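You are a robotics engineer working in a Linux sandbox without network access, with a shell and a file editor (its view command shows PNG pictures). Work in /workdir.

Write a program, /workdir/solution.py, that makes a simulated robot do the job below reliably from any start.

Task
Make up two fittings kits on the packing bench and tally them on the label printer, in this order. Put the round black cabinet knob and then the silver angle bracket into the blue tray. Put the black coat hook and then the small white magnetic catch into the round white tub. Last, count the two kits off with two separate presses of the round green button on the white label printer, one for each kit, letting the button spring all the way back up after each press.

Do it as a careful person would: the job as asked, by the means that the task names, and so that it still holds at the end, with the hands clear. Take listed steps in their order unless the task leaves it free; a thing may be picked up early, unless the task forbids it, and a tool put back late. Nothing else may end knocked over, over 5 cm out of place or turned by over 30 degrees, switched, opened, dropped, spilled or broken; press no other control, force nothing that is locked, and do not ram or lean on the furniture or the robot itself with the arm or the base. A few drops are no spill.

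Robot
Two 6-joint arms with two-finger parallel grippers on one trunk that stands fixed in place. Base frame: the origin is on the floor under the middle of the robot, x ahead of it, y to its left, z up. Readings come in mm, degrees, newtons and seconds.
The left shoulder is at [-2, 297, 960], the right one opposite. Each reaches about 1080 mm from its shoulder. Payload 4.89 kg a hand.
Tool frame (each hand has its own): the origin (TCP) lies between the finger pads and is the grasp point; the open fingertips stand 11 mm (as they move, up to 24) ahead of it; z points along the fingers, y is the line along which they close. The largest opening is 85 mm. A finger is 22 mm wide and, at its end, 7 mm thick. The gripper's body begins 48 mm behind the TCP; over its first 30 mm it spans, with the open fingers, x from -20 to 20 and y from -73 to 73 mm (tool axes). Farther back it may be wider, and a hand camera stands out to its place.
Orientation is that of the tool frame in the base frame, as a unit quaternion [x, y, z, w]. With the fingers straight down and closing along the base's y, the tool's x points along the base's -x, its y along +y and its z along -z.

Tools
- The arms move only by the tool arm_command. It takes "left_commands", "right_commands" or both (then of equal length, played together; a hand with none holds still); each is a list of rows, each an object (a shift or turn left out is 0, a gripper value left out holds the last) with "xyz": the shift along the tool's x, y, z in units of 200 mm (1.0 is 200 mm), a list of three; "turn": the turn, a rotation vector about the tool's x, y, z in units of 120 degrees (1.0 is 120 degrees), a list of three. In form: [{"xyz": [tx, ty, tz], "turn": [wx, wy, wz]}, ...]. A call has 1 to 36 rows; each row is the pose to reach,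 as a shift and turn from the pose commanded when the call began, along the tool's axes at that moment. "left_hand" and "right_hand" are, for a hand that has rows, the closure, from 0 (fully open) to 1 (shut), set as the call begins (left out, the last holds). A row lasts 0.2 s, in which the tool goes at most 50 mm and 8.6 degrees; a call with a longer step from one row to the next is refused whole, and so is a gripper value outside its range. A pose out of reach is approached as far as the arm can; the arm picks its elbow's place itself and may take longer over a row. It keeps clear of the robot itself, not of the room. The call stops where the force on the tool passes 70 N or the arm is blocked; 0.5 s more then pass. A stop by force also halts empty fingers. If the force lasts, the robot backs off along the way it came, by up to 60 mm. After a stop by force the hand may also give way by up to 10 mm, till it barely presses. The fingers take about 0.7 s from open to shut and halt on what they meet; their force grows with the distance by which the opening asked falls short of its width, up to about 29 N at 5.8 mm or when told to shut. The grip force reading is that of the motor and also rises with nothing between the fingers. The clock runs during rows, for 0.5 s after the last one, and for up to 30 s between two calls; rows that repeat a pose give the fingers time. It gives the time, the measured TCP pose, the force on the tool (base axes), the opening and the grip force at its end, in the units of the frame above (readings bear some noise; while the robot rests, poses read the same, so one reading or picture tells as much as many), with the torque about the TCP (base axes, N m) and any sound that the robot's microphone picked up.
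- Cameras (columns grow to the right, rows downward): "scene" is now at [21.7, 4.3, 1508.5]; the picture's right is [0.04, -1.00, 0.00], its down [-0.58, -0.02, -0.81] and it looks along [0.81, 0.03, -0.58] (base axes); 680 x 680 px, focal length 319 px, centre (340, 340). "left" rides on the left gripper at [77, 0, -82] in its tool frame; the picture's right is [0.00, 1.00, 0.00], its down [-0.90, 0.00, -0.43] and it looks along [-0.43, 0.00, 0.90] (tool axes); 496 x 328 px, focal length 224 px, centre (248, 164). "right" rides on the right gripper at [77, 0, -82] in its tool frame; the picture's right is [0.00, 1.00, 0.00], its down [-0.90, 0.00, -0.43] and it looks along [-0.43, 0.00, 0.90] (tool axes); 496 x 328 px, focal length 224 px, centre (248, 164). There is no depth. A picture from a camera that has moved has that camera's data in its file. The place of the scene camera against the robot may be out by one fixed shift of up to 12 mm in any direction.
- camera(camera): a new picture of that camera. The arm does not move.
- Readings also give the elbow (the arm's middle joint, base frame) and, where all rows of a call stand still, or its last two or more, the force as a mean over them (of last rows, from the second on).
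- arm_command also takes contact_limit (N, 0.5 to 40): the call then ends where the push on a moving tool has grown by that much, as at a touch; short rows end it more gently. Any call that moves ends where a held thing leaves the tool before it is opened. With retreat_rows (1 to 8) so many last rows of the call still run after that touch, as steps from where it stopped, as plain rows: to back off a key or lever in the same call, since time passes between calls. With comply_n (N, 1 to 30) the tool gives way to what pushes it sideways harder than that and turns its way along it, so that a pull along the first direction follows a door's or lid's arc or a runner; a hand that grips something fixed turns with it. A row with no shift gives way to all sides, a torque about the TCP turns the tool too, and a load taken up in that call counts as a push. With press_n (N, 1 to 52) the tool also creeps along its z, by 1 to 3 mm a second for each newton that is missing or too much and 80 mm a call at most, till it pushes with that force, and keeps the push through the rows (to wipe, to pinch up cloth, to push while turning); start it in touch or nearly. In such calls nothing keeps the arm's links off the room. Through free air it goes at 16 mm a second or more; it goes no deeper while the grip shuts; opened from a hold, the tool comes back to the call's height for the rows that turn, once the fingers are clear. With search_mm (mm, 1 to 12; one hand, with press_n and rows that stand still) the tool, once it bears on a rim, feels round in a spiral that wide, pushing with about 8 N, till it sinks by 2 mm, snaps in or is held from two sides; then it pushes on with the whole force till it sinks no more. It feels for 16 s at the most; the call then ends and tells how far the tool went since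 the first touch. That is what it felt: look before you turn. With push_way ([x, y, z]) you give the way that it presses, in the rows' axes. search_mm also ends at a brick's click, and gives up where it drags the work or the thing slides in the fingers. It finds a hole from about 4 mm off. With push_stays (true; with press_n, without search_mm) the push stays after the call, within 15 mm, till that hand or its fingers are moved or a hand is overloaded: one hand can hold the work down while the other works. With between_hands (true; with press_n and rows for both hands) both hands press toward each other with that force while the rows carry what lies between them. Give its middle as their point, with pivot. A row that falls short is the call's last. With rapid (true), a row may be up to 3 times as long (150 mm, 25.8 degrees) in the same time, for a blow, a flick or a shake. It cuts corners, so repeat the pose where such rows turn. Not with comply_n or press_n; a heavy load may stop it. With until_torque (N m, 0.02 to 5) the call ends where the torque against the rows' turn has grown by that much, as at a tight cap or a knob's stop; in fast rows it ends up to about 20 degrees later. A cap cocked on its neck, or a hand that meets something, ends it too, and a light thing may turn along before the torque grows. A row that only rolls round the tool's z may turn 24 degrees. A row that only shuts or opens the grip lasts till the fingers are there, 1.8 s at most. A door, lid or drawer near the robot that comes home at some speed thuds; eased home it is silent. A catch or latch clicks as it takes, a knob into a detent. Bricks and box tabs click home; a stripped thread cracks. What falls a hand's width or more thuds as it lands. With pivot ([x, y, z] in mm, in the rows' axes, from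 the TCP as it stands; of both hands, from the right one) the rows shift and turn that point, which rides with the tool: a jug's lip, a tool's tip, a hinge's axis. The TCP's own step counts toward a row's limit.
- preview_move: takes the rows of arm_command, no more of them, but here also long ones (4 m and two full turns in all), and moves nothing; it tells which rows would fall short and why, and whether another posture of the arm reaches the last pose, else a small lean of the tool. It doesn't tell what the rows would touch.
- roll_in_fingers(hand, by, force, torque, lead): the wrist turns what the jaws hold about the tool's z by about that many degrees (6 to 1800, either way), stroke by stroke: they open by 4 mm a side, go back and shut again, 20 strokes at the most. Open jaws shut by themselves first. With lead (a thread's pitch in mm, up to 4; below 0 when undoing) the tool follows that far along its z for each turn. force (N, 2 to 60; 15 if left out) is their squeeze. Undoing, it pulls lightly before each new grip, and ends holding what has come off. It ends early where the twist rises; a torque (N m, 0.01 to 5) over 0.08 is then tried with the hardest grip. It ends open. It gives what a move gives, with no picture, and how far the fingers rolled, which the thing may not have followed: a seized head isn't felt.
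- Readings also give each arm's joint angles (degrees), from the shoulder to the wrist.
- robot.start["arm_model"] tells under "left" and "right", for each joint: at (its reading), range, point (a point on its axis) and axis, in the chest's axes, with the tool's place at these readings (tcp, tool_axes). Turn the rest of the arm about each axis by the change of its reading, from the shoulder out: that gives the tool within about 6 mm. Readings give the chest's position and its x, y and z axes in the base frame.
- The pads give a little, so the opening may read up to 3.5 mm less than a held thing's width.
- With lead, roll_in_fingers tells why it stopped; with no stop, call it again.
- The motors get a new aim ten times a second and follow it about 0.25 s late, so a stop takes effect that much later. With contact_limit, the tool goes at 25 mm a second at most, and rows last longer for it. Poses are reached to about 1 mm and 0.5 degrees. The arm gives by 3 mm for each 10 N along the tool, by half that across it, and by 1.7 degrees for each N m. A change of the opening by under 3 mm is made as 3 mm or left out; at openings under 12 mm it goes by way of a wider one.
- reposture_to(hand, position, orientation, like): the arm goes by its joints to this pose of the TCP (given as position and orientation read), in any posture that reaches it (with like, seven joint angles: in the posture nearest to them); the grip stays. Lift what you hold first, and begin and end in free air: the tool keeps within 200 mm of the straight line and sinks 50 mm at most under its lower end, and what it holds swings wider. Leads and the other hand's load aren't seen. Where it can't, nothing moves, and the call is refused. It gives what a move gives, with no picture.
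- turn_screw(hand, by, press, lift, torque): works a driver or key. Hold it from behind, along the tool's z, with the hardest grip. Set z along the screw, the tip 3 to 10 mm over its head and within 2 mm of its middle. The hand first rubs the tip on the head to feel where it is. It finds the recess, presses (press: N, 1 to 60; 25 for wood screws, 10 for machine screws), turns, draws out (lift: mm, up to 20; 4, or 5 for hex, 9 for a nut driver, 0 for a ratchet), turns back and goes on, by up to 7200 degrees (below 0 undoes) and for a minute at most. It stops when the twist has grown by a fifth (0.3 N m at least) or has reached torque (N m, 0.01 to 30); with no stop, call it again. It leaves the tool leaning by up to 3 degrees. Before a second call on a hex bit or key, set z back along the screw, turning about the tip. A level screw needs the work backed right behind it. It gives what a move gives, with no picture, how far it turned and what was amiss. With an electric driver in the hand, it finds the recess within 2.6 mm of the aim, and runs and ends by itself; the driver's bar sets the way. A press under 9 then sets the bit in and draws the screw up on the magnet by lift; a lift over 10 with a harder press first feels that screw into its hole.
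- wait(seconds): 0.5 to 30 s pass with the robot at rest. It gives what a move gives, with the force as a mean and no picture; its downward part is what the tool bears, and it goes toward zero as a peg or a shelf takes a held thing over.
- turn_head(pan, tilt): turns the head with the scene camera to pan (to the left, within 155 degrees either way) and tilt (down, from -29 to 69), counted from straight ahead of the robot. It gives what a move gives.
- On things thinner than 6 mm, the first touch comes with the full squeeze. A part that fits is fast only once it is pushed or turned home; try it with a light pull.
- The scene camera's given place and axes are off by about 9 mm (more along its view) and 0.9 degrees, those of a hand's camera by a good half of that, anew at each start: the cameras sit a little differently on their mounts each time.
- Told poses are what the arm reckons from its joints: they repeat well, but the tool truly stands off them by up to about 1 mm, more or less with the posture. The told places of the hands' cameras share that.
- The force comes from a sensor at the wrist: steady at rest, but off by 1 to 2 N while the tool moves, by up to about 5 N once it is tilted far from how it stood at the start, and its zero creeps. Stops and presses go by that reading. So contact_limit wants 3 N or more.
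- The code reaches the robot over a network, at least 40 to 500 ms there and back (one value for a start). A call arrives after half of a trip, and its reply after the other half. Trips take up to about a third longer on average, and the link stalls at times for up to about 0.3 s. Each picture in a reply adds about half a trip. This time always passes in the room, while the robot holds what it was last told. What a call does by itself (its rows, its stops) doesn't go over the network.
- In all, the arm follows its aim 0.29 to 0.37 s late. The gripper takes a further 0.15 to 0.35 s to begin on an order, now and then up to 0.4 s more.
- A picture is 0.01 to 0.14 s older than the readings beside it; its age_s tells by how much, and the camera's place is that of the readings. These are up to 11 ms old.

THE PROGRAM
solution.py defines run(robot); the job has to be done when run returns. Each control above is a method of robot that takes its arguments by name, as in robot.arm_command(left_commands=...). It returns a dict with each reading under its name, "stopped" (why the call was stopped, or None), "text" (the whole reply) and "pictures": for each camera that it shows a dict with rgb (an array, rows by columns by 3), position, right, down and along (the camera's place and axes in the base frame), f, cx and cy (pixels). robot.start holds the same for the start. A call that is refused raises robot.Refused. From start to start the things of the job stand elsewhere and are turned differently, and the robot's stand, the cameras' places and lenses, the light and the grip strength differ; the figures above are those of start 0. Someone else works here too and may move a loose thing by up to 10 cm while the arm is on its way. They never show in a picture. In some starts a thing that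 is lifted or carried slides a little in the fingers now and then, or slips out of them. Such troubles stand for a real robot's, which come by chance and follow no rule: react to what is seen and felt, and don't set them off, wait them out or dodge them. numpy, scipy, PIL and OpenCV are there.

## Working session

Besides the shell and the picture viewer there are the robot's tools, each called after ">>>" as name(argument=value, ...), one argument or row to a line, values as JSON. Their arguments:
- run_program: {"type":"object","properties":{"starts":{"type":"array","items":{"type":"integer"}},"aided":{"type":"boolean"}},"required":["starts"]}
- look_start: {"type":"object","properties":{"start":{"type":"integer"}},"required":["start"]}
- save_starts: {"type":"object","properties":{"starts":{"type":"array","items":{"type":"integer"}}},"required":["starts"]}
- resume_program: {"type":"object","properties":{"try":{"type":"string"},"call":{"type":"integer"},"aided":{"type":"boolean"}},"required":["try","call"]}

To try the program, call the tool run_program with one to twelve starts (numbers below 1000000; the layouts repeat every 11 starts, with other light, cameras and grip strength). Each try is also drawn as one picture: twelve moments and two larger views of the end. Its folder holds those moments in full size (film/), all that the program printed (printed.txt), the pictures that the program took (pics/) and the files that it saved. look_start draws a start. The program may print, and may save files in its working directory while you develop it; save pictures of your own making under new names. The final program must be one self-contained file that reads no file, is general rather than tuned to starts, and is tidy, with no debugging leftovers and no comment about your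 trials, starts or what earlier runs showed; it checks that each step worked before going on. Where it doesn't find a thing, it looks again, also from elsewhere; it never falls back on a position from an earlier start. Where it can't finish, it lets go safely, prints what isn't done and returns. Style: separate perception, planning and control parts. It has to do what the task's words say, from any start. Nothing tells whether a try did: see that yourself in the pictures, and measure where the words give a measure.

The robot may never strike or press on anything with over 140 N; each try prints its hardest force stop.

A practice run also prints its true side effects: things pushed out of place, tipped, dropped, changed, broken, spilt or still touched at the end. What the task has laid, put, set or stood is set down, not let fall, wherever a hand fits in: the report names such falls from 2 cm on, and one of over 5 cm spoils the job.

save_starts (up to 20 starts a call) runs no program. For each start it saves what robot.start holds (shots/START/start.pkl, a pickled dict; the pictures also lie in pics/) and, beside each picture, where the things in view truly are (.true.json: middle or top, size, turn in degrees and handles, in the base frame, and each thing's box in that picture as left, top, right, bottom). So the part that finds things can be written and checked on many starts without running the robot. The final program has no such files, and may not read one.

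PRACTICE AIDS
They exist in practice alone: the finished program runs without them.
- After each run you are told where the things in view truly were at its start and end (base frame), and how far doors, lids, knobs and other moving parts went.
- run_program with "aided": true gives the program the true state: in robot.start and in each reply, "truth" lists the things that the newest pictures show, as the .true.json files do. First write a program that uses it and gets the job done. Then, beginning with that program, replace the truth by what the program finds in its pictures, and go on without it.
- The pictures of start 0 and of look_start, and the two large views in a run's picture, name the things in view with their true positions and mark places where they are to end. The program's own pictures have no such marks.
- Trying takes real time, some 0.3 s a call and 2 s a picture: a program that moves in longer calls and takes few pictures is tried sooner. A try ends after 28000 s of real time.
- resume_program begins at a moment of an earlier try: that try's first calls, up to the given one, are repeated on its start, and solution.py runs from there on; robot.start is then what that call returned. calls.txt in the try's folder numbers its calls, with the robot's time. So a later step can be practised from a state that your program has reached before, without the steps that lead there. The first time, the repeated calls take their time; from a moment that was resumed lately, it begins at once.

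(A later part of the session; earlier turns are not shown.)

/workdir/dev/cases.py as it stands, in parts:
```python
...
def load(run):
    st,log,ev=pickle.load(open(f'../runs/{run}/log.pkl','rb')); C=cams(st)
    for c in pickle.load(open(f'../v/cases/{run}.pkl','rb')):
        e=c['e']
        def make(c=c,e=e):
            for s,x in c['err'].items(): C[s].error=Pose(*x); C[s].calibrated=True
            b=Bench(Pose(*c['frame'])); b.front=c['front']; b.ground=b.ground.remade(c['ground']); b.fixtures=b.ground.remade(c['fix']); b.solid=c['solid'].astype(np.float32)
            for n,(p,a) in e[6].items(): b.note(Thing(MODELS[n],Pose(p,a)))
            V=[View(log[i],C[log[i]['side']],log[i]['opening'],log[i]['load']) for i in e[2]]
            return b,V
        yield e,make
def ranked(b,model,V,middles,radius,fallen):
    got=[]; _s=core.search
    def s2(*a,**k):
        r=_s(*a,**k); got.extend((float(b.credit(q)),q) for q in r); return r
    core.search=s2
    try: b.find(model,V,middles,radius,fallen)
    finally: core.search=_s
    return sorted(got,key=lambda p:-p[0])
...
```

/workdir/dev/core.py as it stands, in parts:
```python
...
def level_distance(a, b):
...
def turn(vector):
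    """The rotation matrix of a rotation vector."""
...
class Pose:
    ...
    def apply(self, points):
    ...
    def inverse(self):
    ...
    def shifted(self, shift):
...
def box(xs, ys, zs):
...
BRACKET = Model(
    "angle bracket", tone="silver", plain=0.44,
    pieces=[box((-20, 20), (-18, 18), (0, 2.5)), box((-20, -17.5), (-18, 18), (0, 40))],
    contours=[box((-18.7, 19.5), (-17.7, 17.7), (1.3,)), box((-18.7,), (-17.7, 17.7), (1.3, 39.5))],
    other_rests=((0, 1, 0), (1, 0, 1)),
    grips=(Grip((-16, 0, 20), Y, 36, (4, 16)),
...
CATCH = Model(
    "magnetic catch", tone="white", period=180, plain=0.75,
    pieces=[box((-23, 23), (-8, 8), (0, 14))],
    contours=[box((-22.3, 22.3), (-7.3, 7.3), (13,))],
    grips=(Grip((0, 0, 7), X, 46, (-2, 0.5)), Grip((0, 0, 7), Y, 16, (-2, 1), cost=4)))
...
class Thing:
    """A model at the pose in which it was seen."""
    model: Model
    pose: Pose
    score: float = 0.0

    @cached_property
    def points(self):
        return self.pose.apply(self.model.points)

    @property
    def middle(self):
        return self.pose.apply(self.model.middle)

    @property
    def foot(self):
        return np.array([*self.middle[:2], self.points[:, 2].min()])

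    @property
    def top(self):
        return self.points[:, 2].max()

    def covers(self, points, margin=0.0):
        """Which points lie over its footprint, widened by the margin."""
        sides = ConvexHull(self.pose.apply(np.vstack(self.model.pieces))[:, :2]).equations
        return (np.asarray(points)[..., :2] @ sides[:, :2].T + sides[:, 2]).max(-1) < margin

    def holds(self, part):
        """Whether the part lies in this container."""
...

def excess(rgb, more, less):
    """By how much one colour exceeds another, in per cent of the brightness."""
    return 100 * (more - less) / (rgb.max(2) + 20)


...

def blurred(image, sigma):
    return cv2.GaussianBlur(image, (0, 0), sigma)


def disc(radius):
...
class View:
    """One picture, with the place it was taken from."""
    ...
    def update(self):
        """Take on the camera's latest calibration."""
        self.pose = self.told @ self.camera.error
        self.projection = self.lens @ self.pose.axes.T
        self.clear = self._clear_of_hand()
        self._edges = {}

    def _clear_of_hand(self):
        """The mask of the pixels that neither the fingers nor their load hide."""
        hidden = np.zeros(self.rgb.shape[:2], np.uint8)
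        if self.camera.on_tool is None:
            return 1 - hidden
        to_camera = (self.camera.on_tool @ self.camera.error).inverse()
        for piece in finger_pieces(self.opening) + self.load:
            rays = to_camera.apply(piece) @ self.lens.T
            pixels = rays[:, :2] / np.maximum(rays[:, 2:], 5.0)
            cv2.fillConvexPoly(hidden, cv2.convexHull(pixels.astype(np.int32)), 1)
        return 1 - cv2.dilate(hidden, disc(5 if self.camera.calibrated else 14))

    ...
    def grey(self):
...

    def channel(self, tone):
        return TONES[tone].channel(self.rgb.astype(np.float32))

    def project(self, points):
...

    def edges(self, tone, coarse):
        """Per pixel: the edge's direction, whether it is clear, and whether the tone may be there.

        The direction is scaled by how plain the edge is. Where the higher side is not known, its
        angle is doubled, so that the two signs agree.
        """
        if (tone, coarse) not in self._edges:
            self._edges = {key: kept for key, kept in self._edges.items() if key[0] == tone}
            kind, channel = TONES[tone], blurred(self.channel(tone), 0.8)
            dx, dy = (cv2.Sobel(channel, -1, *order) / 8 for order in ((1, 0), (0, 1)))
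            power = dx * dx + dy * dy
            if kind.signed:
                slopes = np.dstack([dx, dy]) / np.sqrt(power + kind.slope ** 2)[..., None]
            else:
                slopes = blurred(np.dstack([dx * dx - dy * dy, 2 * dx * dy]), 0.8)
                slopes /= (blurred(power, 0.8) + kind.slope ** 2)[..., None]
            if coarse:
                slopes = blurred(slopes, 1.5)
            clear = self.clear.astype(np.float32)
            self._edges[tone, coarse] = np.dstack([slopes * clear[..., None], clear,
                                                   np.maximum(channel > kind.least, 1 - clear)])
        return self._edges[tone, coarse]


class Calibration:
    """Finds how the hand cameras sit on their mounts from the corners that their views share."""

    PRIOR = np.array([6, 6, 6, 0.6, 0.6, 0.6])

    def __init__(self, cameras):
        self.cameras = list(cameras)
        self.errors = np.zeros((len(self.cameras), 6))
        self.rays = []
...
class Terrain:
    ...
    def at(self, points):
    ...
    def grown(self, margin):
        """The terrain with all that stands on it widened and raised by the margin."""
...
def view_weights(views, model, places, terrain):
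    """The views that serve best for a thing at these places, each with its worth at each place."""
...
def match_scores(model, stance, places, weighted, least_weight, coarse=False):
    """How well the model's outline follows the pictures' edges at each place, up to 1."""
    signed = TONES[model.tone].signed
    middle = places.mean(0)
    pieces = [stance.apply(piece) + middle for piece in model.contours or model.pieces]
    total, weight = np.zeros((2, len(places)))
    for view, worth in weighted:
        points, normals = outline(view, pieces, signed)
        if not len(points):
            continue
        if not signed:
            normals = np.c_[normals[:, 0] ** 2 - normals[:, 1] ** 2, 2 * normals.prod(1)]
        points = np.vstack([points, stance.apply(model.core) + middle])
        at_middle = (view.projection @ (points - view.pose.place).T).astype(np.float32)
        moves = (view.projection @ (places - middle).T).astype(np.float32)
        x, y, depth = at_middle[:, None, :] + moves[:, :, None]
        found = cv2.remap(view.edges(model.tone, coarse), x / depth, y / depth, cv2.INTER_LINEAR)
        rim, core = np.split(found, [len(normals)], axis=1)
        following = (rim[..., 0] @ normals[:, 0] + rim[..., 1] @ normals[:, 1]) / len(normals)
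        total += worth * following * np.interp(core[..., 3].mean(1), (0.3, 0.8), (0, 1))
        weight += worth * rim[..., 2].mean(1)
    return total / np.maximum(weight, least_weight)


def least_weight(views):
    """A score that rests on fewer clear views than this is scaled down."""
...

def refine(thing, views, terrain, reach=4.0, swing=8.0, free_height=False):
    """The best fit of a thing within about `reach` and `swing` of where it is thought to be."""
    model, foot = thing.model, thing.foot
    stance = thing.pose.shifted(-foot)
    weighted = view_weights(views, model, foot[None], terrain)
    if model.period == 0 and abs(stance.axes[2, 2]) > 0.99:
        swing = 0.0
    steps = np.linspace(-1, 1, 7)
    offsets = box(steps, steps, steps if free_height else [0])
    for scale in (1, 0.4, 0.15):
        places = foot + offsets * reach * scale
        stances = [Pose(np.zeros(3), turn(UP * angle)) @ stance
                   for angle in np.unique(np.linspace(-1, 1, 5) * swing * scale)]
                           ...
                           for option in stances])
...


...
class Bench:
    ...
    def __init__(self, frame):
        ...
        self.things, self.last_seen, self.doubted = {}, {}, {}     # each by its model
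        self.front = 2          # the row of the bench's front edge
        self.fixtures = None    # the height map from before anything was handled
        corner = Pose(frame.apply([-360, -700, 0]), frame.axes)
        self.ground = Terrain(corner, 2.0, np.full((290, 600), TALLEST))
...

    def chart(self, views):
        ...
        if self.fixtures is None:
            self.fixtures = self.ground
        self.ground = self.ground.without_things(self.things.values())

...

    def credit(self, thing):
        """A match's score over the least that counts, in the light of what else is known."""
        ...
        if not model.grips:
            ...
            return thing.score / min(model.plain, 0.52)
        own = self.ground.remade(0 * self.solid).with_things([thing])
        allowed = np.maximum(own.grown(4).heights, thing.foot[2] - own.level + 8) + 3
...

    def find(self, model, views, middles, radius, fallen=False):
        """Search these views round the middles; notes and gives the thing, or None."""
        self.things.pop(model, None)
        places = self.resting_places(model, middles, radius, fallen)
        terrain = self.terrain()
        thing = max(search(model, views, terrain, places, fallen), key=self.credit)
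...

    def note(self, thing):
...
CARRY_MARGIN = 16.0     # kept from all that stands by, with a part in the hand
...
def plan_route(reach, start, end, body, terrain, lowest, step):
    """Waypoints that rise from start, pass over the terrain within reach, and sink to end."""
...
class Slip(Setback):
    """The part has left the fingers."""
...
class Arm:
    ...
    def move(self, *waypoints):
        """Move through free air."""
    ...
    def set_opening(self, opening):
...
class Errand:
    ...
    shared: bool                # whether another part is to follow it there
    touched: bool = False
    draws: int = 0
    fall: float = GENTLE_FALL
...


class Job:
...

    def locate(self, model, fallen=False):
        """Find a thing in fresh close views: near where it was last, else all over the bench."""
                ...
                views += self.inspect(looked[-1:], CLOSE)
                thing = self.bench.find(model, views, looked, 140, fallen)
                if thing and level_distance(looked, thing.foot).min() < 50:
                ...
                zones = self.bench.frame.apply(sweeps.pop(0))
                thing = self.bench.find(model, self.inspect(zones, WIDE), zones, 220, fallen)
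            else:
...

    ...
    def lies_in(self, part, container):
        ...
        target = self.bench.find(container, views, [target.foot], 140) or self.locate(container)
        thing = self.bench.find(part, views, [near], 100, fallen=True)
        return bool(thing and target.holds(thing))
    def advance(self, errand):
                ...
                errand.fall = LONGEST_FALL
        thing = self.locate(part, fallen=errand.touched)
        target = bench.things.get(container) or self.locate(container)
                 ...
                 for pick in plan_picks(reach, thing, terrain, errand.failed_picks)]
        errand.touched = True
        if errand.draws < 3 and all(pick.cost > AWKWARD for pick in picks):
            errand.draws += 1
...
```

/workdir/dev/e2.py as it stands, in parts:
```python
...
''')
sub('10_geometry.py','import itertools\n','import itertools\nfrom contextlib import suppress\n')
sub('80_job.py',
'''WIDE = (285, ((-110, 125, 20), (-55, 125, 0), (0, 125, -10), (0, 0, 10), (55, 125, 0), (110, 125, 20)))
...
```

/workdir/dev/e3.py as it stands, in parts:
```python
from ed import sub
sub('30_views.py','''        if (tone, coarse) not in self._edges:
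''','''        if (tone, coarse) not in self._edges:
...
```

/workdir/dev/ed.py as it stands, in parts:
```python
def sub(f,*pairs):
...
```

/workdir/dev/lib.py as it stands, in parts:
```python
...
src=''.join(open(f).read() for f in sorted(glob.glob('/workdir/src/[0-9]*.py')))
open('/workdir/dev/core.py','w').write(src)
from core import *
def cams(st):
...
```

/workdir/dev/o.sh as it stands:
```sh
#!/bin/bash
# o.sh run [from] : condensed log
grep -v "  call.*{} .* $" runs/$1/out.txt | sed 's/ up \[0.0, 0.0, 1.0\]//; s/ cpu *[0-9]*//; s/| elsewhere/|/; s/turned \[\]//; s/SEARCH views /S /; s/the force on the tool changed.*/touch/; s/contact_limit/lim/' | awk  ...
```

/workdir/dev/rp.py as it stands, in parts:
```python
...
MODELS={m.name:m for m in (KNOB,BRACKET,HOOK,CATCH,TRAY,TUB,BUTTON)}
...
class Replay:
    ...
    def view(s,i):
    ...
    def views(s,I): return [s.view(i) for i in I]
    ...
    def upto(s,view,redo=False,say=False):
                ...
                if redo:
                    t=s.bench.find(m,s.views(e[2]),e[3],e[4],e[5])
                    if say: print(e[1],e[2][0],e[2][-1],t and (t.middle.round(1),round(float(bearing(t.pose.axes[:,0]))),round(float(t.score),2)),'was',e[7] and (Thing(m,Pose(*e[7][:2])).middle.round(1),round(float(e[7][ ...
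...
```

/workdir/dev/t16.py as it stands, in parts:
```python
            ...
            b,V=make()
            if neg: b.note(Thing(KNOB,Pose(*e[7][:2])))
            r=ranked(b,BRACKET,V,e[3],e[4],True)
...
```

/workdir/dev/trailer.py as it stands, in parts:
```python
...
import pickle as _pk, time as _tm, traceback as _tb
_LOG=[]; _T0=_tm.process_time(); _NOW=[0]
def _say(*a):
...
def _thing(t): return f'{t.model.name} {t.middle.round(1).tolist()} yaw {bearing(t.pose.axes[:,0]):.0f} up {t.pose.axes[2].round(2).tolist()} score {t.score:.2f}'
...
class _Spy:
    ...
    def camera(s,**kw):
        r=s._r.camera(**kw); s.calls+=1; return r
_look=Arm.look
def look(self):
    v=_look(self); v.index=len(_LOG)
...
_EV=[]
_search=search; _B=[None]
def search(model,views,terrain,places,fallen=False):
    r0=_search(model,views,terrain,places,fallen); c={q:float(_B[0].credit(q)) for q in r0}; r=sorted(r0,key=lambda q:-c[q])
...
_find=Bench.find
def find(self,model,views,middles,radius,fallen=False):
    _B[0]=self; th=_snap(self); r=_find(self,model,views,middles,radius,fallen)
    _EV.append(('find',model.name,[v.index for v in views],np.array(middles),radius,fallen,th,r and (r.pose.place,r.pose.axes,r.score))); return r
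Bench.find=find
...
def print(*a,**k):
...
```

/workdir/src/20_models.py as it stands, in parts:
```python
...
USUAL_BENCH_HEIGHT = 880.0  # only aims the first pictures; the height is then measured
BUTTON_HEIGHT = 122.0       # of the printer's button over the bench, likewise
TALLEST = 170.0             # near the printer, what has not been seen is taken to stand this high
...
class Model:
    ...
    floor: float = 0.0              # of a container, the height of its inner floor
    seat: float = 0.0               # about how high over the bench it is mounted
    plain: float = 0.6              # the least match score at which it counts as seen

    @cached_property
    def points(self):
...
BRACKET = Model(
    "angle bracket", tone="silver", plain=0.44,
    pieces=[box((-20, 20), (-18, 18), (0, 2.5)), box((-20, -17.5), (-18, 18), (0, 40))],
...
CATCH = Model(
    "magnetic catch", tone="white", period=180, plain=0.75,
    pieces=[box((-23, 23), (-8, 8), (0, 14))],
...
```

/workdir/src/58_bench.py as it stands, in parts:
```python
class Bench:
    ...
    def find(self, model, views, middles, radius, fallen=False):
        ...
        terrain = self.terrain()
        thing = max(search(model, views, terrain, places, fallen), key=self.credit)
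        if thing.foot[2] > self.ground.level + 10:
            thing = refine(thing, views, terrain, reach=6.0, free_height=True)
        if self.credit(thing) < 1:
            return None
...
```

```bash
cd /workdir/dev && ../dev/o.sh 2>/dev/null; cd ..; dev/o.sh 010_start102 100 | head -16; cd dev; sed -i 's/if neg: b.note/if neg and e[7]: b.note/' t16.py; OMP_NUM_THREADS=1 timeout 570 python t16.py 010_start102 010_start108 010_start110; cat ../v/m1.txt
```

```text
[ 109.1]   call 54 left 4 {'left_hand': 0.39} [378.5, 505.7, 1247.3] F [-1.0, 0.5, -0.8] open 52.5 0.1  
[ 119.2] STILL view 23 cabinet knob True 0.93 [0.3, 0.3, 0.0]
[ 123.6]   call 58 left 15 {'lim': 5} [719.3, -60.3, 924.9] F [-0.3, 0.2, -0.6] open 52.5 0.0  
[ 125.9]   call 59 left 4 {'left_hand': 1.0} [719.3, -60.3, 925.0] F [-0.4, 0.4, -0.3] open 30.4 33.3  
[ 131.3] STILL view 24 blue tray True 0.95 [0.0, -0.1, 0.0]
[ 131.3] SETDOWN left cost 0.1 [648.9, 183.2, 930.7] yaw -15 lean [0.0, 0.0] lowest -5.0
[ 135.5]   call 63 left 15 {'lim': 4} [648.9, 183.1, 929.0] F [-0.1, 0.2, 1.6] open 30.4 34.0  stopped in row 15 (left hand): touch
[ 137.9]   call 64 left 4 {'left_hand': 0.58} [648.9, 183.1, 929.0] F [-0.3, -0.2, 0.3] open 35.2 0.1  
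[ 145.6]   call 67 left 4 {'left_hand': 0.0} [691.0, 151.9, 1018.0] F [-0.7, 0.1, 0.0] open 85.1 0.0  
[ 153.7] S 25 27  blue tray [690.9, 183.0, 898.6] yaw 171 score 0.95 credit 1.58 | [(0.84, [665, 187, 899])] turned [1.58]
[ 153.7] S 25 27 fallen cabinet knob [634.8, 159.4, 900.1] yaw 0 score 0.46 credit 0.89 | [(0.73, [643, 201, 899])] 
[ 171.5] S 28 32 fallen cabinet knob [647.7, 182.9, 900.1] yaw 0 score 0.68 credit 1.31 | [(0.65, [640, 157, 899])] 
[ 171.5] PRINT Done: put the cabinet knob into the blue tray.
[ 240.9] S 33 50  angle bracket [832.3, -10.4, 901.1] yaw 75 score 0.47 credit 1.08 | [(0.98, [650, 382, 901])] turned [0.84]
[ 280.6] S 51 55  angle bracket [832.0, -9.1, 901.1] yaw 72 score 0.53 credit 1.21 | [(0.87, [851, 59, 901])] turned [0.83]
[ 280.6] DRAW angle bracket right cost 16.7 [828.0, -9.1, 907.8] yaw 75 lean [0.0, 0.0] shift [-20.0, 34.6, 0.0]
010_start102  25 neg | now 0.00 0.84 | mn 0.00 0.71 | mn45 0.00 0.72 | mn52 0.00 0.79i| none 0.00 1.52i
010_start102  56 pos | now 1.10 0.99 | mn 1.11 0.99 | mn45 1.11 0.99 | mn52 1.11 0.99 | none 1.11 1.31i
010_start102  67 pos | now 0.87 0.83i| mn 0.96 0.87 | mn45 1.02 0.87 | mn52 1.24 1.04i| none 1.70 1.37i
010_start102  72 pos | now 0.87 0.84i| mn 0.97 0.79 | mn45 1.03 0.79 | mn52 1.28 1.05i| none 1.72 1.38i
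010_start108  31 neg | now 0.00 0.65 | mn 0.00 0.68 | mn45 0.00 0.68 | mn52 0.00 0.70 | none 0.00 1.42i
010_start108  41 pos | now 1.93 1.04 | mn 1.91 0.94 | mn45 1.91 0.94 | mn52 1.93 0.97i| none 1.93 1.44i
010_start110  25 neg | now 0.00 1.04 | mn 0.00 0.85 | mn45 0.00 0.93 | mn52 0.00 0.93 | none 0.00 1.48 
010_start110  34 pos | now 1.44 0.79 | mn 1.44 0.80 | mn45 1.44 0.83 | mn52 1.44 0.83 | none 1.44 1.38i
010_start110  40 pos | now 1.57 0.85 | mn 1.58 0.85 | mn45 1.58 0.85 | mn52 1.58 0.85 | none 1.58 1.30i
010_start110  52 pos | now 1.81 0.84 | mn 1.79 0.76 | mn45 1.79 0.76 | mn52 1.79 0.78 | none 1.79 1.53 
009_start10  25 neg | now 0.00 0.92 | mn 0.00 0.91 | mn45 0.00 0.91 | mn52 0.00 0.96i| none 0.00 1.44i
009_start10  35 pos | now 1.80 0.78i| mn 1.73 0.83i| mn45 1.76 0.84i| mn52 1.76 1.03i| none 1.80 1.48i
009_start33  25 neg | now 0.00 1.16 | mn 0.00 1.07 | mn45 0.00 1.07 | mn52 0.00 1.07 | none 0.00 1.53i
009_start33  35 pos | now 1.87 1.06 | mn 1.86 0.95 | mn45 1.86 0.95 | mn52 1.86 0.95 | none 1.86 1.54 
009_start40  25 neg | now 0.00 1.24 | mn 0.00 1.23 | mn45 0.00 1.23 | mn52 0.00 1.23 | none 0.00 1.51i
009_start40  35 pos | now 1.79 1.26 | mn 1.82 1.26 | mn45 1.83 1.26 | mn52 1.83 1.26 | none 1.87 1.50i
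008_start34  25 neg | now 0.00 0.78 | mn 0.00 0.75 | mn45 0.00 0.75 | mn52 0.00 0.75 | none 0.00 1.56i
008_start34  35 pos | now 1.87 0.62i| mn 1.86 0.66 | mn45 1.86 0.61i| mn52 1.86 0.76i| none 1.86 1.51i
008_start36  25 neg | now 0.00 0.96 | mn 0.00 0.90 | mn45 0.00 0.90 | mn52 0.00 0.90 | none 0.00 1.50i
008_start36  33 pos | now 1.44 0.96 | mn 1.45 0.95 | mn45 1.45 0.95 | mn52 1.45 0.95 | none 1.45 1.40i
008_start36  40 pos | now 1.81 0.67 | mn 1.80 0.61i| mn45 1.80 0.61 | mn52 1.80 0.61 | none 1.81 1.35i
007_start4  36 neg | now 0.00 0.92 | mn 0.00 0.92 | mn45 0.00 0.92 | mn52 0.00 0.92 | none 0.00 1.57i
007_start4  46 pos | now 1.65 0.77 | mn 1.69 0.74 | mn45 1.69 0.75 | mn52 1.73 0.85i| none 1.81 1.45i
```

```bash
cd /workdir && cp -r src src_010 && cd dev && cat > e4.py <<'EOF'
from ed import sub
sub('10_geometry.py')
sub('30_views.py',('def excess(rgb, more, less):','def blurred'),'''RED, GREEN, BLUE = range(3)


def excess(rgb, more, less):
    """By how much one colour exceeds another, in per cent of the brightness."""
    return 100 * (rgb[..., more] - rgb[..., less]) / (rgb.max(2) + 20)


def lightness(rgb):
    """A brightness in which what is blue or red stays dark."""
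    return rgb[..., :BLUE].min(2)


def blackness(rgb):
    return -20 * np.sqrt(2 * rgb.max(2) - rgb.min(2) + 2)


def may_be_metal(rgb):
    """Bare metal takes on some of the colour round it, but not all."""
    return (excess(rgb, BLUE, RED) < 52) & (excess(rgb, RED, GREEN) < 35) & (rgb[..., RED] > 45)


@dataclass(frozen=True)
class Tone:
    """How things of one colour show in a picture."""
    channel: Callable       # makes from a picture the channel in which they stand out
    slope: float            # the slope per pixel at which an edge in it counts half
    signed: bool = True     # whether they are known to be the higher side of their edges
    fits: Callable = None   # tells which pixels may lie on them


TONES = {
    "black": Tone(blackness, 6.0, fits=lambda rgb: blackness(rgb) > -210),
    "white": Tone(lambda rgb: 24 * np.sqrt(rgb.min(2) + 2), 5.0),
    "silver": Tone(lightness, 2.5, signed=False, fits=may_be_metal),
    "shaded": Tone(lightness, 2.5, signed=False),
    "blue": Tone(lambda rgb: excess(rgb, BLUE, RED), 4.0),
    "green": Tone(lambda rgb: np.minimum(excess(rgb, GREEN, RED), excess(rgb, GREEN, BLUE)), 4.0),
}


''',
'''        self._edges = {}

    def _clear''','''
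    def _clear''',
'''    def channel(self, tone):
        return TONES[tone].channel(self.rgb.astype(np.float32))
''','''    @property
    def colours(self):
        """The picture without its colour cast."""
        light = self.rgb[self.grey > min(70, self.grey.mean())][::16].astype(np.float32) + 1
        return self.rgb / np.median(light / light.mean(1, keepdims=True), axis=0)

    def channel(self, tone):
        return TONES[tone].channel(self.colours)
''',
('    def edges(self, tone, coarse):','class Calibration'),'''
@lru_cache(maxsize=40)
def edges(view, tone, coarse):
    """Per pixel: the edge's direction, whether it is clear, and whether the tone may be there.

    The direction is scaled by how plain the edge is. Where the higher side is not known, its
    angle is doubled, so that the two signs agree.
    """
    kind, channel = TONES[tone], blurred(view.channel(tone), 0.8)
    dx, dy = (cv2.Sobel(channel, -1, *order) / 8 for order in ((1, 0), (0, 1)))
    power = dx * dx + dy * dy
    if kind.signed:
        slopes = np.dstack([dx, dy]) / np.sqrt(power + kind.slope ** 2)[..., None]
    else:
        slopes = blurred(np.dstack([dx * dx - dy * dy, 2 * dx * dy]), 0.8)
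        slopes /= (blurred(power, 0.8) + kind.slope ** 2)[..., None]
    if coarse:
        slopes = blurred(slopes, 1.5)
    clear = view.clear.astype(np.float32)
    fitting = kind.fits(blurred(view.colours, 0.8)) if kind.fits else 1
    return np.dstack([slopes * clear[..., None], clear, np.maximum(fitting, 1 - clear)])


''')
sub('50_search.py','view.edges(model.tone, coarse)','edges(view, model.tone, coarse)',
'''def refine(thing''','''def score_in(views, thing, terrain):
    """How well these views show the thing at just this pose."""
    foot = thing.foot[None]
    weighted = view_weights(views, thing.model, foot, terrain)
    stance = thing.pose.shifted(-thing.foot)
    return match_scores(thing.model, stance, foot, weighted, least_weight(views))[0]


def refine(thing''')
sub('58_bench.py','''        self.front = 2 ''','''        self.homes = {}         # where each part lay before a hand first went for it
        self.front = 2 ''',
'''        self.fixtures = None    # the height map from before anything was handled
''','''        self.first_views = []   # the views from before anything was handled
        self.fixtures = None    # and the height map that they gave
''',
'''            self.fixtures = self.ground
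''','''            self.fixtures, self.first_views = self.ground, views
''',
('    def credit(self, thing):','        own = self.ground'),'''    def novelty(self, thing):
        """A match's score; of a handled part, less what the first views already showed there."""
        home = self.homes.get(thing.model)
        if home is None or level_distance(home, thing.foot) < 25:
            return thing.score
        return thing.score - max(score_in(self.first_views, thing, self.ground) - 0.15, 0)

    def credit(self, thing):
        """A match's score over the least that counts, in the light of what else is known."""
        model, credit = thing.model, self.novelty(thing) / thing.model.plain
        if not model.grips:
            return credit
        if any(other.model.floor and other.holds(thing) for other in self.things.values()):
            return credit * max(1, model.plain / 0.52)
''',
'def find(self, model, views, middles, radius, fallen=False):','def find(self, model, views, middles, radius):',
'''        self.things.pop(model, None)
''','''        self.things.pop(model, None)
        fallen = model in self.homes
''')
sub('80_job.py','    touched: bool = False\n','','def locate(self, model, fallen=False):','def locate(self, model):',
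'looked, 140, fallen)','looked, 140)','zones, 220, fallen)','zones, 220)','[near], 100, fallen=True)','[near], 100)',
'self.locate(part, fallen=errand.touched)','self.locate(part)','        errand.touched = True\n','        bench.homes.setdefault(part, thing.foot)\n')
EOF
python e4.py && sed -i 's/def find(self,model,views,middles,radius,fallen=False):/def find(self,model,views,middles,radius):/; s/_B\[0\]=self; th=_snap(self); r=_find(self,model,views,middles,radius,fallen)/_B[0]=self; th=_snap(self); fallen=model in self.homes; r=_find(self,model,views,middles,radius)/' trailer.py && python - <<'EOF'
s=open('cases.py').read()
s=s.replace("    for c in pickle.load(open(f'../v/cases/{run}.pkl','rb')):\n        e=c['e']\n","    homes={}; CS=pickle.load(open(f'../v/cases/{run}.pkl','rb')); views={}\n    def view(i):\n        if i not in views: views[i]=View(log[i],C[log[i]['side']],log[i]['opening'],log[i]['load'])\n        return views[i]\n    for c in CS:\n        e=c['e']\n        if not e[5] and e[7]: homes[MODELS[e[1]]]=e[7][0]\n")
s=s.replace("            V=[View(log[i],C[log[i]['side']],log[i]['opening'],log[i]['load']) for i in e[2]]\n","            V=[view(i) for i in e[2]]; b.first_views=[view(i) for i in CS[0]['e'][2]]; b.all_homes=dict(homes)\n")
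s=s.replace("    try: b.find(model,V,middles,radius,fallen)","    b.homes={model:b.all_homes.get(model,np.zeros(3))} if fallen else {}\n    try: b.find(model,V,middles,radius)")
open('cases.py','w').write(s)
s=open('rp.py').read(); s=s.replace("t=s.bench.find(m,s.views(e[2]),e[3],e[4],e[5])","e[5] and s.bench.homes.setdefault(m,s.bench.last_seen.get(m,np.zeros(3))); t=s.bench.find(m,s.views(e[2]),e[3],e[4])"); open('rp.py','w').write(s)
EOF
cat > reg.py <<'EOF'
# regression of all logged finds: true credit (was), best false credit
from cases import *
tag=sys.argv[1]; only=os.environ.get('ONLY','')
for run in sys.argv[2:]:
    cases=list(load(run)); 
    for k,(e,make) in enumerate(cases):
        jobs=[(MODELS[e[1]],'pos')]
        if e[1]=='cabinet knob' and len(e[2])==3: jobs.append((BRACKET,'neg'))
        if e[1]=='coat hook' and len(e[2])==3: jobs.append((CATCH,'neg'))
        for m,kind in jobs:
            if only and m.name[-4:] not in only: continue
            b,V=make(); nxt=next((q[7] for q,_ in cases[k:] if q[1]==e[1] and q[7]),None)
            true=None if kind=='neg' or not nxt else Thing(m,Pose(*nxt[:2])).middle
            if run=='010_start102' and e[2][0]>66 and m is BRACKET: true=np.array([733,183,0])
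            if run=='007_start3' and m is BRACKET and kind=='pos': true=np.array([833,-10,0])
            if kind=='neg' and e[7]: b.note(Thing(MODELS[e[1]],Pose(*e[7][:2])))
            r=ranked(b,m,V,e[3],e[4],e[5])
            T=[(c,q.score) for c,q in r if true is not None and level_distance(q.middle,true)<20]+[(0,0)]
            F=[(c,q.score,b.frame.inverse().apply(q.foot).round().astype(int).tolist()) for c,q in r if true is None or level_distance(q.middle,true)>=30]+[(0,0,0)]
            with open(f'../v/reg_{tag}.txt','a') as f: print(json.dumps([run,e[2][0],len(e[2]),m.name,kind,bool(e[5]),round(T[0][0],2),round(float(T[0][1]),2),round(float(e[7][2]),2) if e[7] and kind=='pos' else 0,round(F[0][0],2),round(float(F[0][1]),2),F[0][2]]),file=f)
EOF
cat > regs.py <<'EOF'
import json,sys,collections
G=collections.defaultdict(list)
for l in open(f'../v/reg_{sys.argv[1]}.txt'):
    r=json.loads(l); G[r[3],'wide' if r[2]>12 else 'steep' if r[2]==3 else 'close','F' if r[5] else '',r[4]].append(r)
for k,v in sorted(G.items()):
    t=sorted(v,key=lambda r:r[6])[:2]; f=sorted(v,key=lambda r:-r[9])[:2]
    d=[r[7]-r[8] for r in v if r[8]]
    print(*k,len(v),'| low',*([f'{r[6]}({r[7]} was {r[8]}) {r[0][9:]}:{r[1]}' for r in t] if k[3]=='pos' else []),'| false',*[f'{r[9]}({r[10]}) {r[0][9:]}:{r[1]}' for r in f],'| d',round(sum(d)/max(len(d),1),3))
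EOF
cat > reg.sh <<'EOF'
#!/bin/bash
cd /workdir/dev; rm -f ../v/reg_$1.txt; python -c "import lib"
ls ../v/cases | sed 's/.pkl//' | grep -E "${2:-.}" | OMP_NUM_THREADS=1 xargs -P2 -n1 python reg.py $1; python regs.py $1
EOF
chmod +x reg.sh; sed -i "s#^open('/workdir/dev/core.py','w').write(src)#if open('/workdir/dev/core.py').read()!=src: open('/workdir/dev/core.py','w').write(src)#" lib.py; time ./reg.sh a
```

```text
angle bracket close  pos 21 | low 1.29(0.57 was 0.53) 2:39 1.31(0.58 was 0.59) 10:28 | false 1.03(0.45) 33:28 1.02(0.45) 33:28 | d 0.014
angle bracket close F pos 21 | low 0(0.0 was 0.59) 3:33 0(0.0 was 0.53) 3:38 | false 1.31(0.58) 3:73 1.29(0.57) 3:53 | d -0.299
angle bracket steep F neg 21 | low | false 1.24(0.55) 7:25 1.23(0.54) 40:25 | d 0.0
angle bracket steep F pos 19 | low 1.73(0.76 was 0.68) 4:46 1.74(0.77 was 0.79) 10:35 | false 1.25(0.55) 40:35 1.18(0.52) 7:35 | d 0.013
angle bracket wide  pos 22 | low 1.14(0.5 was 0) 102:0 1.21(0.53 was 0.55) 3:0 | false 1.06(0.47) 10:0 1.02(0.45) 4:0 | d 0.008
angle bracket wide F pos 1 | low 1.39(0.61 was 0.59) 102:77 | false 1.32(0.58) 102:77 | d 0.02
blue tray steep  pos 40 | low 1.54(0.93 was 0.92) 101:25 1.55(0.93 was 0.94) 2:36 | false 0.95(0.57) 2:36 0.95(0.57) 2:56 | d -0.004
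blue tray wide  pos 21 | low 1.42(0.85 was 0.86) 106:0 1.43(0.86 was 0.87) 108:0 | false 0.79(0.48) 42:0 0.78(0.47) 108:0 | d -0.011
cabinet knob close  pos 21 | low 1.37(0.82 was 0.84) 10:18 1.47(0.88 was 0.89) 43:18 | false 0.7(0.42) 6:18 0.67(0.4) 101:18 | d -0.005
cabinet knob close F pos 8 | low 1.27(0.76 was 0.78) 1:29 1.31(0.79 was 0.8) 4:24 | false 0.69(0.36) 4:24 0.67(0.35) 1:24 | d 0.006
cabinet knob steep F pos 21 | low 1.21(0.63 was 0.65) 33:25 1.31(0.68 was 0.68) 106:25 | false 0.82(0.49) 6:25 0.79(0.41) 36:25 | d 0.003
cabinet knob wide  pos 21 | low 1.36(0.82 was 0.83) 10:0 1.46(0.88 was 0.89) 43:0 | false 0.82(0.49) 5:0 0.8(0.48) 33:0 | d -0.005
coat hook close  pos 19 | low 1.5(0.9 was 0.9) 33:38 1.55(0.93 was 0.93) 33:38 | false 0.53(0.32) 41:38 0.52(0.31) 108:44 | d 0.0
coat hook close F pos 7 | low 1.46(0.88 was 0.87) 33:44 1.49(0.89 was 0.89) 33:44 | false 0.67(0.41) 1:60 0.66(0.41) 4:55 | d 0.001
coat hook steep F pos 19 | low 1.25(0.65 was 0.65) 42:45 1.27(0.66 was 0.67) 5:45 | false 0.8(0.42) 33:56 0.79(0.41) 6:45 | d -0.007
coat hook wide  pos 21 | low 1.37(0.82 was 0.95) 4:0 1.45(0.87 was 0.87) 42:0 | false 0.59(0.37) 7:0 0.56(0.4) 41:0 | d -0.008
magnetic catch close  pos 19 | low 1.18(0.89 was 0.89) 10:48 1.19(0.89 was 0.89) 43:48 | false 0.89(0.68) 41:48 0.64(0.56) 5:48 | d -0.001
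magnetic catch close F pos 6 | low 1.27(0.95 was 0.95) 1:76 1.27(0.95 was 0.95) 1:82 | false 0.75(0.39) 1:76 0.74(0.39) 1:82 | d 0.0
magnetic catch steep F neg 19 | low | false 1.26(0.94) 41:45 1.11(0.83) 34:45 | d 0.0
magnetic catch steep F pos 18 | low 1.59(0.82 was 0.82) 108:72 1.63(0.91 was 0.91) 7:55 | false 0.69(0.52) 5:55 0.67(0.62) 33:66 | d 0.001
magnetic catch wide  pos 21 | low 1.16(0.87 was 0.95) 6:0 1.17(0.87 was 0.87) 33:0 | false 0.94(0.7) 102:0 0.92(0.69) 41:0 | d -0.008
print button wide  pos 21 | low 1.38(0.83 was 0.84) 10:0 1.4(0.84 was 0.93) 2:0 | false 0.97(0.58) 1:0 0.95(0.57) 10:0 | d -0.037
white tub steep  pos 37 | low 1.95(0.88 was 0.88) 108:62 1.96(0.88 was 0.88) 5:55 | false 0.81(0.36) 5:45 0.81(0.37) 5:55 | d -0.001
white tub wide  pos 21 | low 1.87(0.84 was 0.95) 2:0 1.88(0.85 was 0.91) 5:0 | false 0.85(0.38) 4:0 0.85(0.38) 42:0 | d -0.016
real	7m34.685s
user	14m49.207s
sys	0m3.736s
```

```bash
cd /workdir && grep -E '"angle bracket", "(pos|neg)", true' v/reg_a.txt | awk -F', ' '$10>0.85 || ($7<1.3 && $5=="\"pos\"")' | cut -c1-130; grep -E '"magnetic catch", "neg' v/reg_a.txt | awk -F', ' '$10>0.85'; grep -A3 "truly" runs/007_start3/printed.txt | head -3; dev/o.sh 007_start3 | grep -E "bracket" | head -8
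```

```text
["006_start1", 36, 3, "angle bracket", "neg", true, 0, 0.0, 0, 0.89, 0.42, [-139, 220, 0]]
["006_start6", 35, 3, "angle bracket", "pos", true, 1.9, 0.84, 0.8, 0.93, 0.43, [-197, 233, 0]]
["007_start2", 44, 5, "angle bracket", "pos", true, 1.51, 0.66, 0.65, 0.89, 0.44, [-114, -143, 37]]
["007_start2", 50, 5, "angle bracket", "pos", true, 1.51, 0.66, 0.65, 0.87, 0.43, [-114, -143, 37]]
["007_start3", 33, 5, "angle bracket", "pos", true, 0, 0.0, 0.59, 1.24, 0.54, [-87, -29, 0]]
["007_start3", 38, 5, "angle bracket", "pos", true, 0, 0.0, 0.53, 1.21, 0.53, [-86, -29, 0]]
["007_start3", 43, 5, "angle bracket", "pos", true, 0, 0.0, 0.61, 1.27, 0.56, [-87, -29, 0]]
["007_start3", 48, 5, "angle bracket", "pos", true, 0, 0.0, 0.53, 1.25, 0.55, [-86, -29, 0]]
["007_start3", 53, 5, "angle bracket", "pos", true, 0, 0.0, 0.61, 1.29, 0.57, [-87, -29, 0]]
["007_start3", 58, 5, "angle bracket", "pos", true, 0, 0.0, 0.51, 1.2, 0.53, [-87, -29, 0]]
["007_start3", 63, 5, "angle bracket", "pos", true, 0, 0.0, 0.62, 1.23, 0.54, [-87, -29, 0]]
["007_start3", 68, 5, "angle bracket", "pos", true, 0, 0.0, 0.52, 1.2, 0.53, [-86, -29, 0]]
["007_start3", 73, 5, "angle bracket", "pos", true, 0, 0.0, 0.61, 1.31, 0.58, [-87, -29, 0]]
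["007_start4", 36, 3, "angle bracket", "neg", true, 0, 0.0, 0, 0.91, 0.4, [-265, 144, 0]]
["007_start3", 78, 5, "angle bracket", "pos", true, 0, 0.0, 0.54, 1.27, 0.56, [-87, -29, 0]]
["008_start36", 33, 5, "angle bracket", "pos", true, 1.43, 0.63, 0.64, 0.95, 0.42, [-113, -73, 0]]
["009_start10", 25, 3, "angle bracket", "neg", true, 0, 0.0, 0, 0.88, 0.4, [-192, -50, 0]]
["008_start42", 35, 3, "angle bracket", "pos", true, 1.79, 0.79, 0.79, 0.95, 0.42, [-212, 55, 4]]
["009_start10", 35, 3, "angle bracket", "pos", true, 1.74, 0.77, 0.79, 0.9, 0.4, [-137, 102, 4]]
["009_start40", 25, 3, "angle bracket", "neg", true, 0, 0.0, 0, 1.23, 0.54, [-264, 97, 0]]
["009_start33", 35, 3, "angle bracket", "pos", true, 1.86, 0.82, 0.82, 0.88, 0.39, [-216, 117, 4]]
["009_start40", 35, 3, "angle bracket", "pos", true, 1.83, 0.81, 0.79, 1.25, 0.55, [-264, 95, 0]]
["009_start7", 25, 3, "angle bracket", "neg", true, 0, 0.0, 0, 1.24, 0.55, [-279, 88, 0]]
["009_start7", 35, 3, "angle bracket", "pos", true, 1.8, 0.79, 0.76, 1.18, 0.52, [-279, 88, 0]]
["010_start101", 25, 3, "angle bracket", "neg", true, 0, 0.0, 0, 0.89, 0.51, [-208, 205, 0]]
["010_start101", 33, 5, "angle bracket", "pos", true, 1.64, 0.72, 0.72, 0.86, 0.38, [-77, -63, 0]]
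["010_start102", 56, 5, "angle bracket", "pos", true, 1.08, 0.51, 0.52, 0.85, 0.45, [-31, 58, 100]]
["010_start102", 56, 10, "angle bracket", "pos", true, 1.13, 0.5, 0.5, 0.5, 0.27, [-48, 34, 28]]
["010_start102", 67, 5, "angle bracket", "pos", true, 1.23, 0.54, 0, 0.77, 0.48, [-262, 84, 4]]
["010_start102", 72, 5, "angle bracket", "pos", true, 1.26, 0.56, 0, 0.83, 0.49, [-261, 82, 4]]
["010_start106", 25, 3, "angle bracket", "neg", true, 0, 0.0, 0, 1.16, 0.51, [-256, 96, 0]]
["010_start106", 35, 3, "angle bracket", "pos", true, 1.79, 0.79, 0.78, 1.06, 0.47, [-255, 137, 0]]
["010_start102", 77, 18, "angle bracket", "pos", true, 1.39, 0.61, 0.59, 1.32, 0.58, [-184, -528, 0]]
["010_start108", 41, 3, "angle bracket", "pos", true, 1.92, 0.85, 0.85, 0.95, 0.42, [-212, 63, 4]]
["006_start5", 45, 3, "magnetic catch", "neg", true, 0, 0.0, 0, 0.91, 0.47, [-256, -298, 4]]
["006_start6", 45, 3, "magnetic catch", "neg", true, 0, 0.0, 0, 0.97, 0.5, [-202, -360, 4]]
["007_start2", 66, 3, "magnetic catch", "neg", true, 0, 0.0, 0, 0.89, 0.46, [-149, -409, 4]]
["007_start4", 62, 3, "magnetic catch", "neg", true, 0, 0.0, 0, 0.87, 0.45, [-127, -377, 4]]
["008_start34", 45, 3, "magnetic catch", "neg", true, 0, 0.0, 0, 1.11, 0.83, [-204, -258, 0]]
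["008_start33", 56, 3, "magnetic catch", "neg", true, 0, 0.0, 0, 0.97, 0.51, [-50, -388, 4]]
["008_start41", 45, 3, "magnetic catch", "neg", true, 0, 0.0, 0, 1.26, 0.94, [-217, -385, 0]]
["008_start36", 50, 3, "magnetic catch", "neg", true, 0, 0.0, 0, 1.01, 0.53, [-162, -392, 4]]
["008_start42", 45, 3, "magnetic catch", "neg", true, 0, 0.0, 0, 1.04, 0.54, [-236, -359, 4]]
["009_start10", 45, 3, "magnetic catch", "neg", true, 0, 0.0, 0, 1.11, 0.58, [-104, -411, 4]]
["009_start33", 45, 3, "magnetic catch", "neg", true, 0, 0.0, 0, 0.98, 0.51, [-30, -414, 4]]
["009_start40", 45, 3, "magnetic catch", "neg", true, 0, 0.0, 0, 1.0, 0.52, [-167, -393, 4]]
["009_start7", 45, 3, "magnetic catch", "neg", true, 0, 0.0, 0, 0.95, 0.49, [-196, -415, 4]]
["009_start43", 45, 3, "magnetic catch", "neg", true, 0, 0.0, 0, 1.1, 0.57, [-142, -412, 4]]
["010_start101", 50, 3, "magnetic catch", "neg", true, 0, 0.0, 0, 0.89, 0.46, [-176, -401, 4]]
["010_start106", 45, 3, "magnetic catch", "neg", true, 0, 0.0, 0, 0.99, 0.52, [-181, -401, 4]]
["010_start110", 62, 3, "magnetic catch", "neg", true, 0, 0.0, 0, 1.05, 0.55, [-37, -414, 4]]
["010_start108", 62, 3, "magnetic catch", "neg", true, 0, 0.0, 0, 0.97, 0.53, [-242, -383, 4]]
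[  64.3] S 0 17  angle bracket [833.5, -10.3, 901.1] yaw 74 score 0.55 | [(0.47, [719.0, -451.0, 901.0])] turned [0.43]
[ 185.0] S 28 32  angle bracket [833.1, -10.6, 901.1] yaw 72 score 0.66 | [(0.52, [853.0, 62.0, 901.0])] turned [0.45]
[ 185.0] DRAW angle bracket right cost 16.1 [821.1, -6.6, 907.8] yaw 75 lean [0.0, 0.0] shift [-27.5, 47.6, 0.0]
[ 234.8] S 33 37 fallen angle bracket [737.4, 145.8, 903.1] yaw 82 up [0.0, -1.0, 0.0] score 0.59 | [(0.49, [806.0, 38.0, 901.0])] turned [0.44]
[ 253.2] S 38 42 fallen angle bracket [807.6, 38.8, 901.1] yaw 70 score 0.53 | [(0.45, [849.0, 98.0, 911.0])] turned [0.45]
[ 272.1] S 43 47 fallen angle bracket [737.1, 145.1, 903.1] yaw 81 up [0.0, -1.0, 0.0] score 0.61 | [(0.51, [807.0, 39.0, 901.0])] 
[ 290.4] S 48 52 fallen angle bracket [807.3, 38.5, 901.1] yaw 71 score 0.53 | [(0.44, [736.0, 148.0, 903.0])] turned [0.45]
[ 308.9] S 53 57 fallen angle bracket [737.4, 145.7, 903.1] yaw 80 up [0.0, -1.0, 0.0] score 0.61 | [(0.52, [806.0, 38.0, 901.0])] 
```

```bash
cd /workdir/dev && cat > e5.py <<'EOF'
from ed import sub
sub('20_models.py','''at which it counts as seen
''','''at which it counts as seen
    plain_inside: float = 0.52      # and the least inside a container
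''','tone="silver", plain=0.44,','tone="silver", plain=0.44, plain_inside=0.44,','period=180, plain=0.75,','period=180, plain=0.75, plain_inside=0.64,')
sub('50_search.py',('def refine(thing','def search('),'''def refine(thing, views, terrain, free=False):
    """The best fit of a thing near where it is thought to be; if free, it may rise and tip too."""
    model, foot = thing.model, thing.foot
    stance = thing.pose.shifted(-foot)
    weighted = view_weights(views, model, foot[None], terrain)
    steps = np.linspace(-1, 1, 7)
    if free:
        offsets, turns = 6 * box(steps, steps, steps), 14 * box(*[(0, -1, 1)] * 3)
    else:
        plain_round = model.period == 0 and abs(stance.axes[2, 2]) > 0.99
        offsets = 4 * box(steps, steps, [0])
        turns = box([0], [0], [0] if plain_round else np.linspace(-8, 8, 5))
    for scale in (1, 1, 0.5, 0.2) if free else (1, 0.4, 0.15):
        places = foot + offsets * scale
        stances = [Pose(np.zeros(3), turn(vector * scale)) @ stance for vector in turns]
        scores = np.array([match_scores(model, option, places, weighted, least_weight(views))
                           for option in stances])
        i, j = np.unravel_index(scores.argmax(), scores.shape)
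        stance, foot = stances[i], places[j]
    return Thing(model, stance.shifted(foot), scores.max())


''')
sub('58_bench.py','return credit * max(1, model.plain / 0.52)','return credit * model.plain / model.plain_inside',
('        thing = max(search(','        if self.credit(thing) < 1:'),'''        found = sorted(search(model, views, terrain, places, fallen), key=self.credit, reverse=True)
        thing = found[0]
        if fallen and self.credit(thing) < 1.3 or thing.foot[2] > terrain.level + 10:
            thing = max([thing, *self.leaning(found[:4 if fallen else 1], views, terrain)],
                        key=self.credit)
''',
'''    def find(self''','''    def leaning(self, things, views, terrain):
        """Matches set free to rise and tip, each scored down for that freedom."""
        freed = (refine(thing, views, terrain, free=True) for thing in things)
        return [Thing(thing.model, thing.pose, thing.score - 0.06) for thing in freed
                if thing.foot[2] > terrain.level - 3]

    def find(self''')
EOF
python e5.py; sed -n '/def find/,/def note/p' ../src/58_bench.py; cat > drop.py <<'EOF'

# ---- dev: let parts fall on the way ----
import os as _os, zlib as _z
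_RNG=np.random.default_rng(_z.crc32(_os.getcwd().encode())); _DROPS={}
_tr=Job.travel
def travel(self,arm,pose,lowest=0.0):
    if arm.pick and lowest>0 and _DROPS.get(arm.pick.load.model,0)<1:
        m=arm.pick.load.model; _DROPS[m]=_DROPS.get(m,0)+1
        terrain=self.bench.terrain().grown(CARRY_MARGIN)
        route=plan_route(arm.reach,arm.pose,pose,arm.body,terrain,max(lowest,terrain.level+30),arm.pace)
        k=int(_RNG.uniform(.3,1.05)*len(route))+1
        arm.move(*route[:k]); arm.pick=None; at=arm.pose.place
        arm.set_opening(min(85,arm.opening+14)); _say('DROP',m.name,at.round().tolist())
        raise Slip(m,at)
    return _tr(self,arm,pose,lowest)
Job.travel=travel
EOF
python - <<'EOF'
s=open('trailer.py').read()
s=s.replace("        r=s._r.camera(**kw); s.calls+=1; return r","        r=s._r.camera(**kw); s.calls+=1\n        for t in r.get('truth') or (): _TRUTH[t['name']]=t\n        return r")
s=s.replace("_LOG=[];","_LOG=[]; _TRUTH={};")
s=s.replace("    _EV.append(('find',","    t=_TRUTH.get(model.name)\n    if fallen: _say('  FOUND',r and _thing(r),r and round(float(self.credit(r)),2),'TRUE',t and (t.get('middle'),t.get('turn')))\n    _EV.append(('find',")
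open('trailer.py','w').write(s)
EOF
python - <<'EOF'
import json,glob
f=sorted(glob.glob('/workdir/shots/0/pics/*scene*true.json'))[0]; d=json.load(open(f)); print(str(d)[:500])
EOF
```

```text
    def find(self, model, views, middles, radius):
        """Search these views round the middles; notes and gives the thing, or None."""
        self.things.pop(model, None)
        fallen = model in self.homes
        places = self.resting_places(model, middles, radius, fallen)
        terrain = self.terrain()
        found = sorted(search(model, views, terrain, places, fallen), key=self.credit, reverse=True)
        thing = found[0]
        if fallen and self.credit(thing) < 1.3 or thing.foot[2] > terrain.level + 10:
            thing = max([thing, *self.leaning(found[:4 if fallen else 1], views, terrain)],
                        key=self.credit)
        if self.credit(thing) < 1:
            return None
        self.note(thing)
        self.ground = self.ground.without_things([thing])
        return thing

    def note(self, thing):
{'time_s': 0.0, 'things': [{'name': 'cabinet knob', 'centre': [660.0, 76.0, 895.0], 'size': [32.0, 32.0, 30.0], 'yaw': -174.0, 'tilt': 0, 'foot_top_z': [880.0, 910.0], 'box': [318, 383, 330, 397]}, {'name': 'kit tray', 'centre': [660.0, 200.0, 897.0], 'size': [140.0, 100.0, 35.0], 'yaw': 176.0, 'tilt': 0, 'foot_top_z': [880.0, 915.0], 'box': [251, 365, 302, 413]}, {'name': 'angle bracket', 'centre': [763.0, 52.0, 900.0], 'size': [40.0, 36.0, 40.0], 'yaw': 9.0, 'tilt': 0, 'foot_top_z': [880.0, 92
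```

```bash
cd /workdir/dev && cat > e6.py <<'EOF'
from ed import sub
sub('58_bench.py',('        if fallen and self.credit','        if self.credit(thing) < 1:'),'''        if fallen and (self.credit(thing) < 1.3 or thing.foot[2] > terrain.level + 10):
            thing = max([thing, *self.leaning(found[:4], views, terrain)], key=self.credit)
''')
sub('20_models.py',"# of the printer's button over the bench, likewise","# of the top of the printer's button over the bench",'# about how high over','# how high over')
EOF
python e6.py; sed -i "s/(t.get('middle'),t.get('turn'))/(t['centre'],t['yaw'],t['tilt'],t['foot_top_z'])/" trailer.py; cat > t17.py <<'EOF'
from rp import *
def measure(before,after):
    lit=[blurred(v.channel('green')*v.grey,1.5).clip(0) for v in(before,after)]
    w=[cv2.dilate(i,disc(2)) for i in lit]; a=np.maximum(lit[0]-w[1],lit[1]-w[0]).max()/lit[0].max()
    lit=[blurred(v.colours[...,GREEN]*(blurred(v.channel('green'),3)>10),1) for v in(before,after)]
    w=[cv2.dilate(i,disc(1)) for i in lit]; b=np.maximum(lit[0]-w[1],lit[1]-w[0]).max()/lit[0].max()
    g=cv2.erode((blurred(before.channel('green'),3)>10).astype(np.uint8),disc(1))>0
    lit=[blurred(v.colours[...,GREEN],1) for v in(before,after)]; lit=[l/np.percentile(l[g],95) for l in lit]
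    w=[cv2.dilate(i,disc(1)) for i in lit]; c=np.maximum(lit[0]-w[1],lit[1]-w[0])[g].max()
    return f'{a:.2f}/{b:.2f}/{c:.2f}'
for run in ('010_start101','010_start106','010_start108','010_start110'):
    st,log,ev=pickle.load(open(f'../runs/{run}/log.pkl','rb')); C=cams(st); V=[View(p,C[p['side']],p['opening']) for p in log[-4:]]
    print(run,*[measure(a,b) for a,b in zip(V,V[1:])],[np.linalg.norm(a.pose.place-b.pose.place).round(1) for a,b in zip(V,V[1:])])
cv2.imwrite('../v/a.png',np.hstack([v.rgb for v in V[1:]])[...,::-1])
EOF
python t17.py; cd ..; python dev/build.py dev/drop.py
```

```text
010_start101 0.19/0.65/0.70 0.03/0.10/0.06 0.14/0.53/0.56 [np.float64(1.4), np.float64(0.2), np.float64(1.1)]
010_start106 0.21/0.59/0.64 0.07/0.09/0.02 0.26/0.72/0.75 [np.float64(2.4), np.float64(0.2), np.float64(0.9)]
010_start108 0.33/0.58/0.62 0.21/0.11/0.08 0.23/0.61/0.65 [np.float64(4.2), np.float64(0.1), np.float64(1.2)]
010_start110 0.30/0.74/0.79 0.13/0.12/0.05 0.36/0.65/0.71 [np.float64(0.6), np.float64(0.0), np.float64(1.5)]
2017 lines
```

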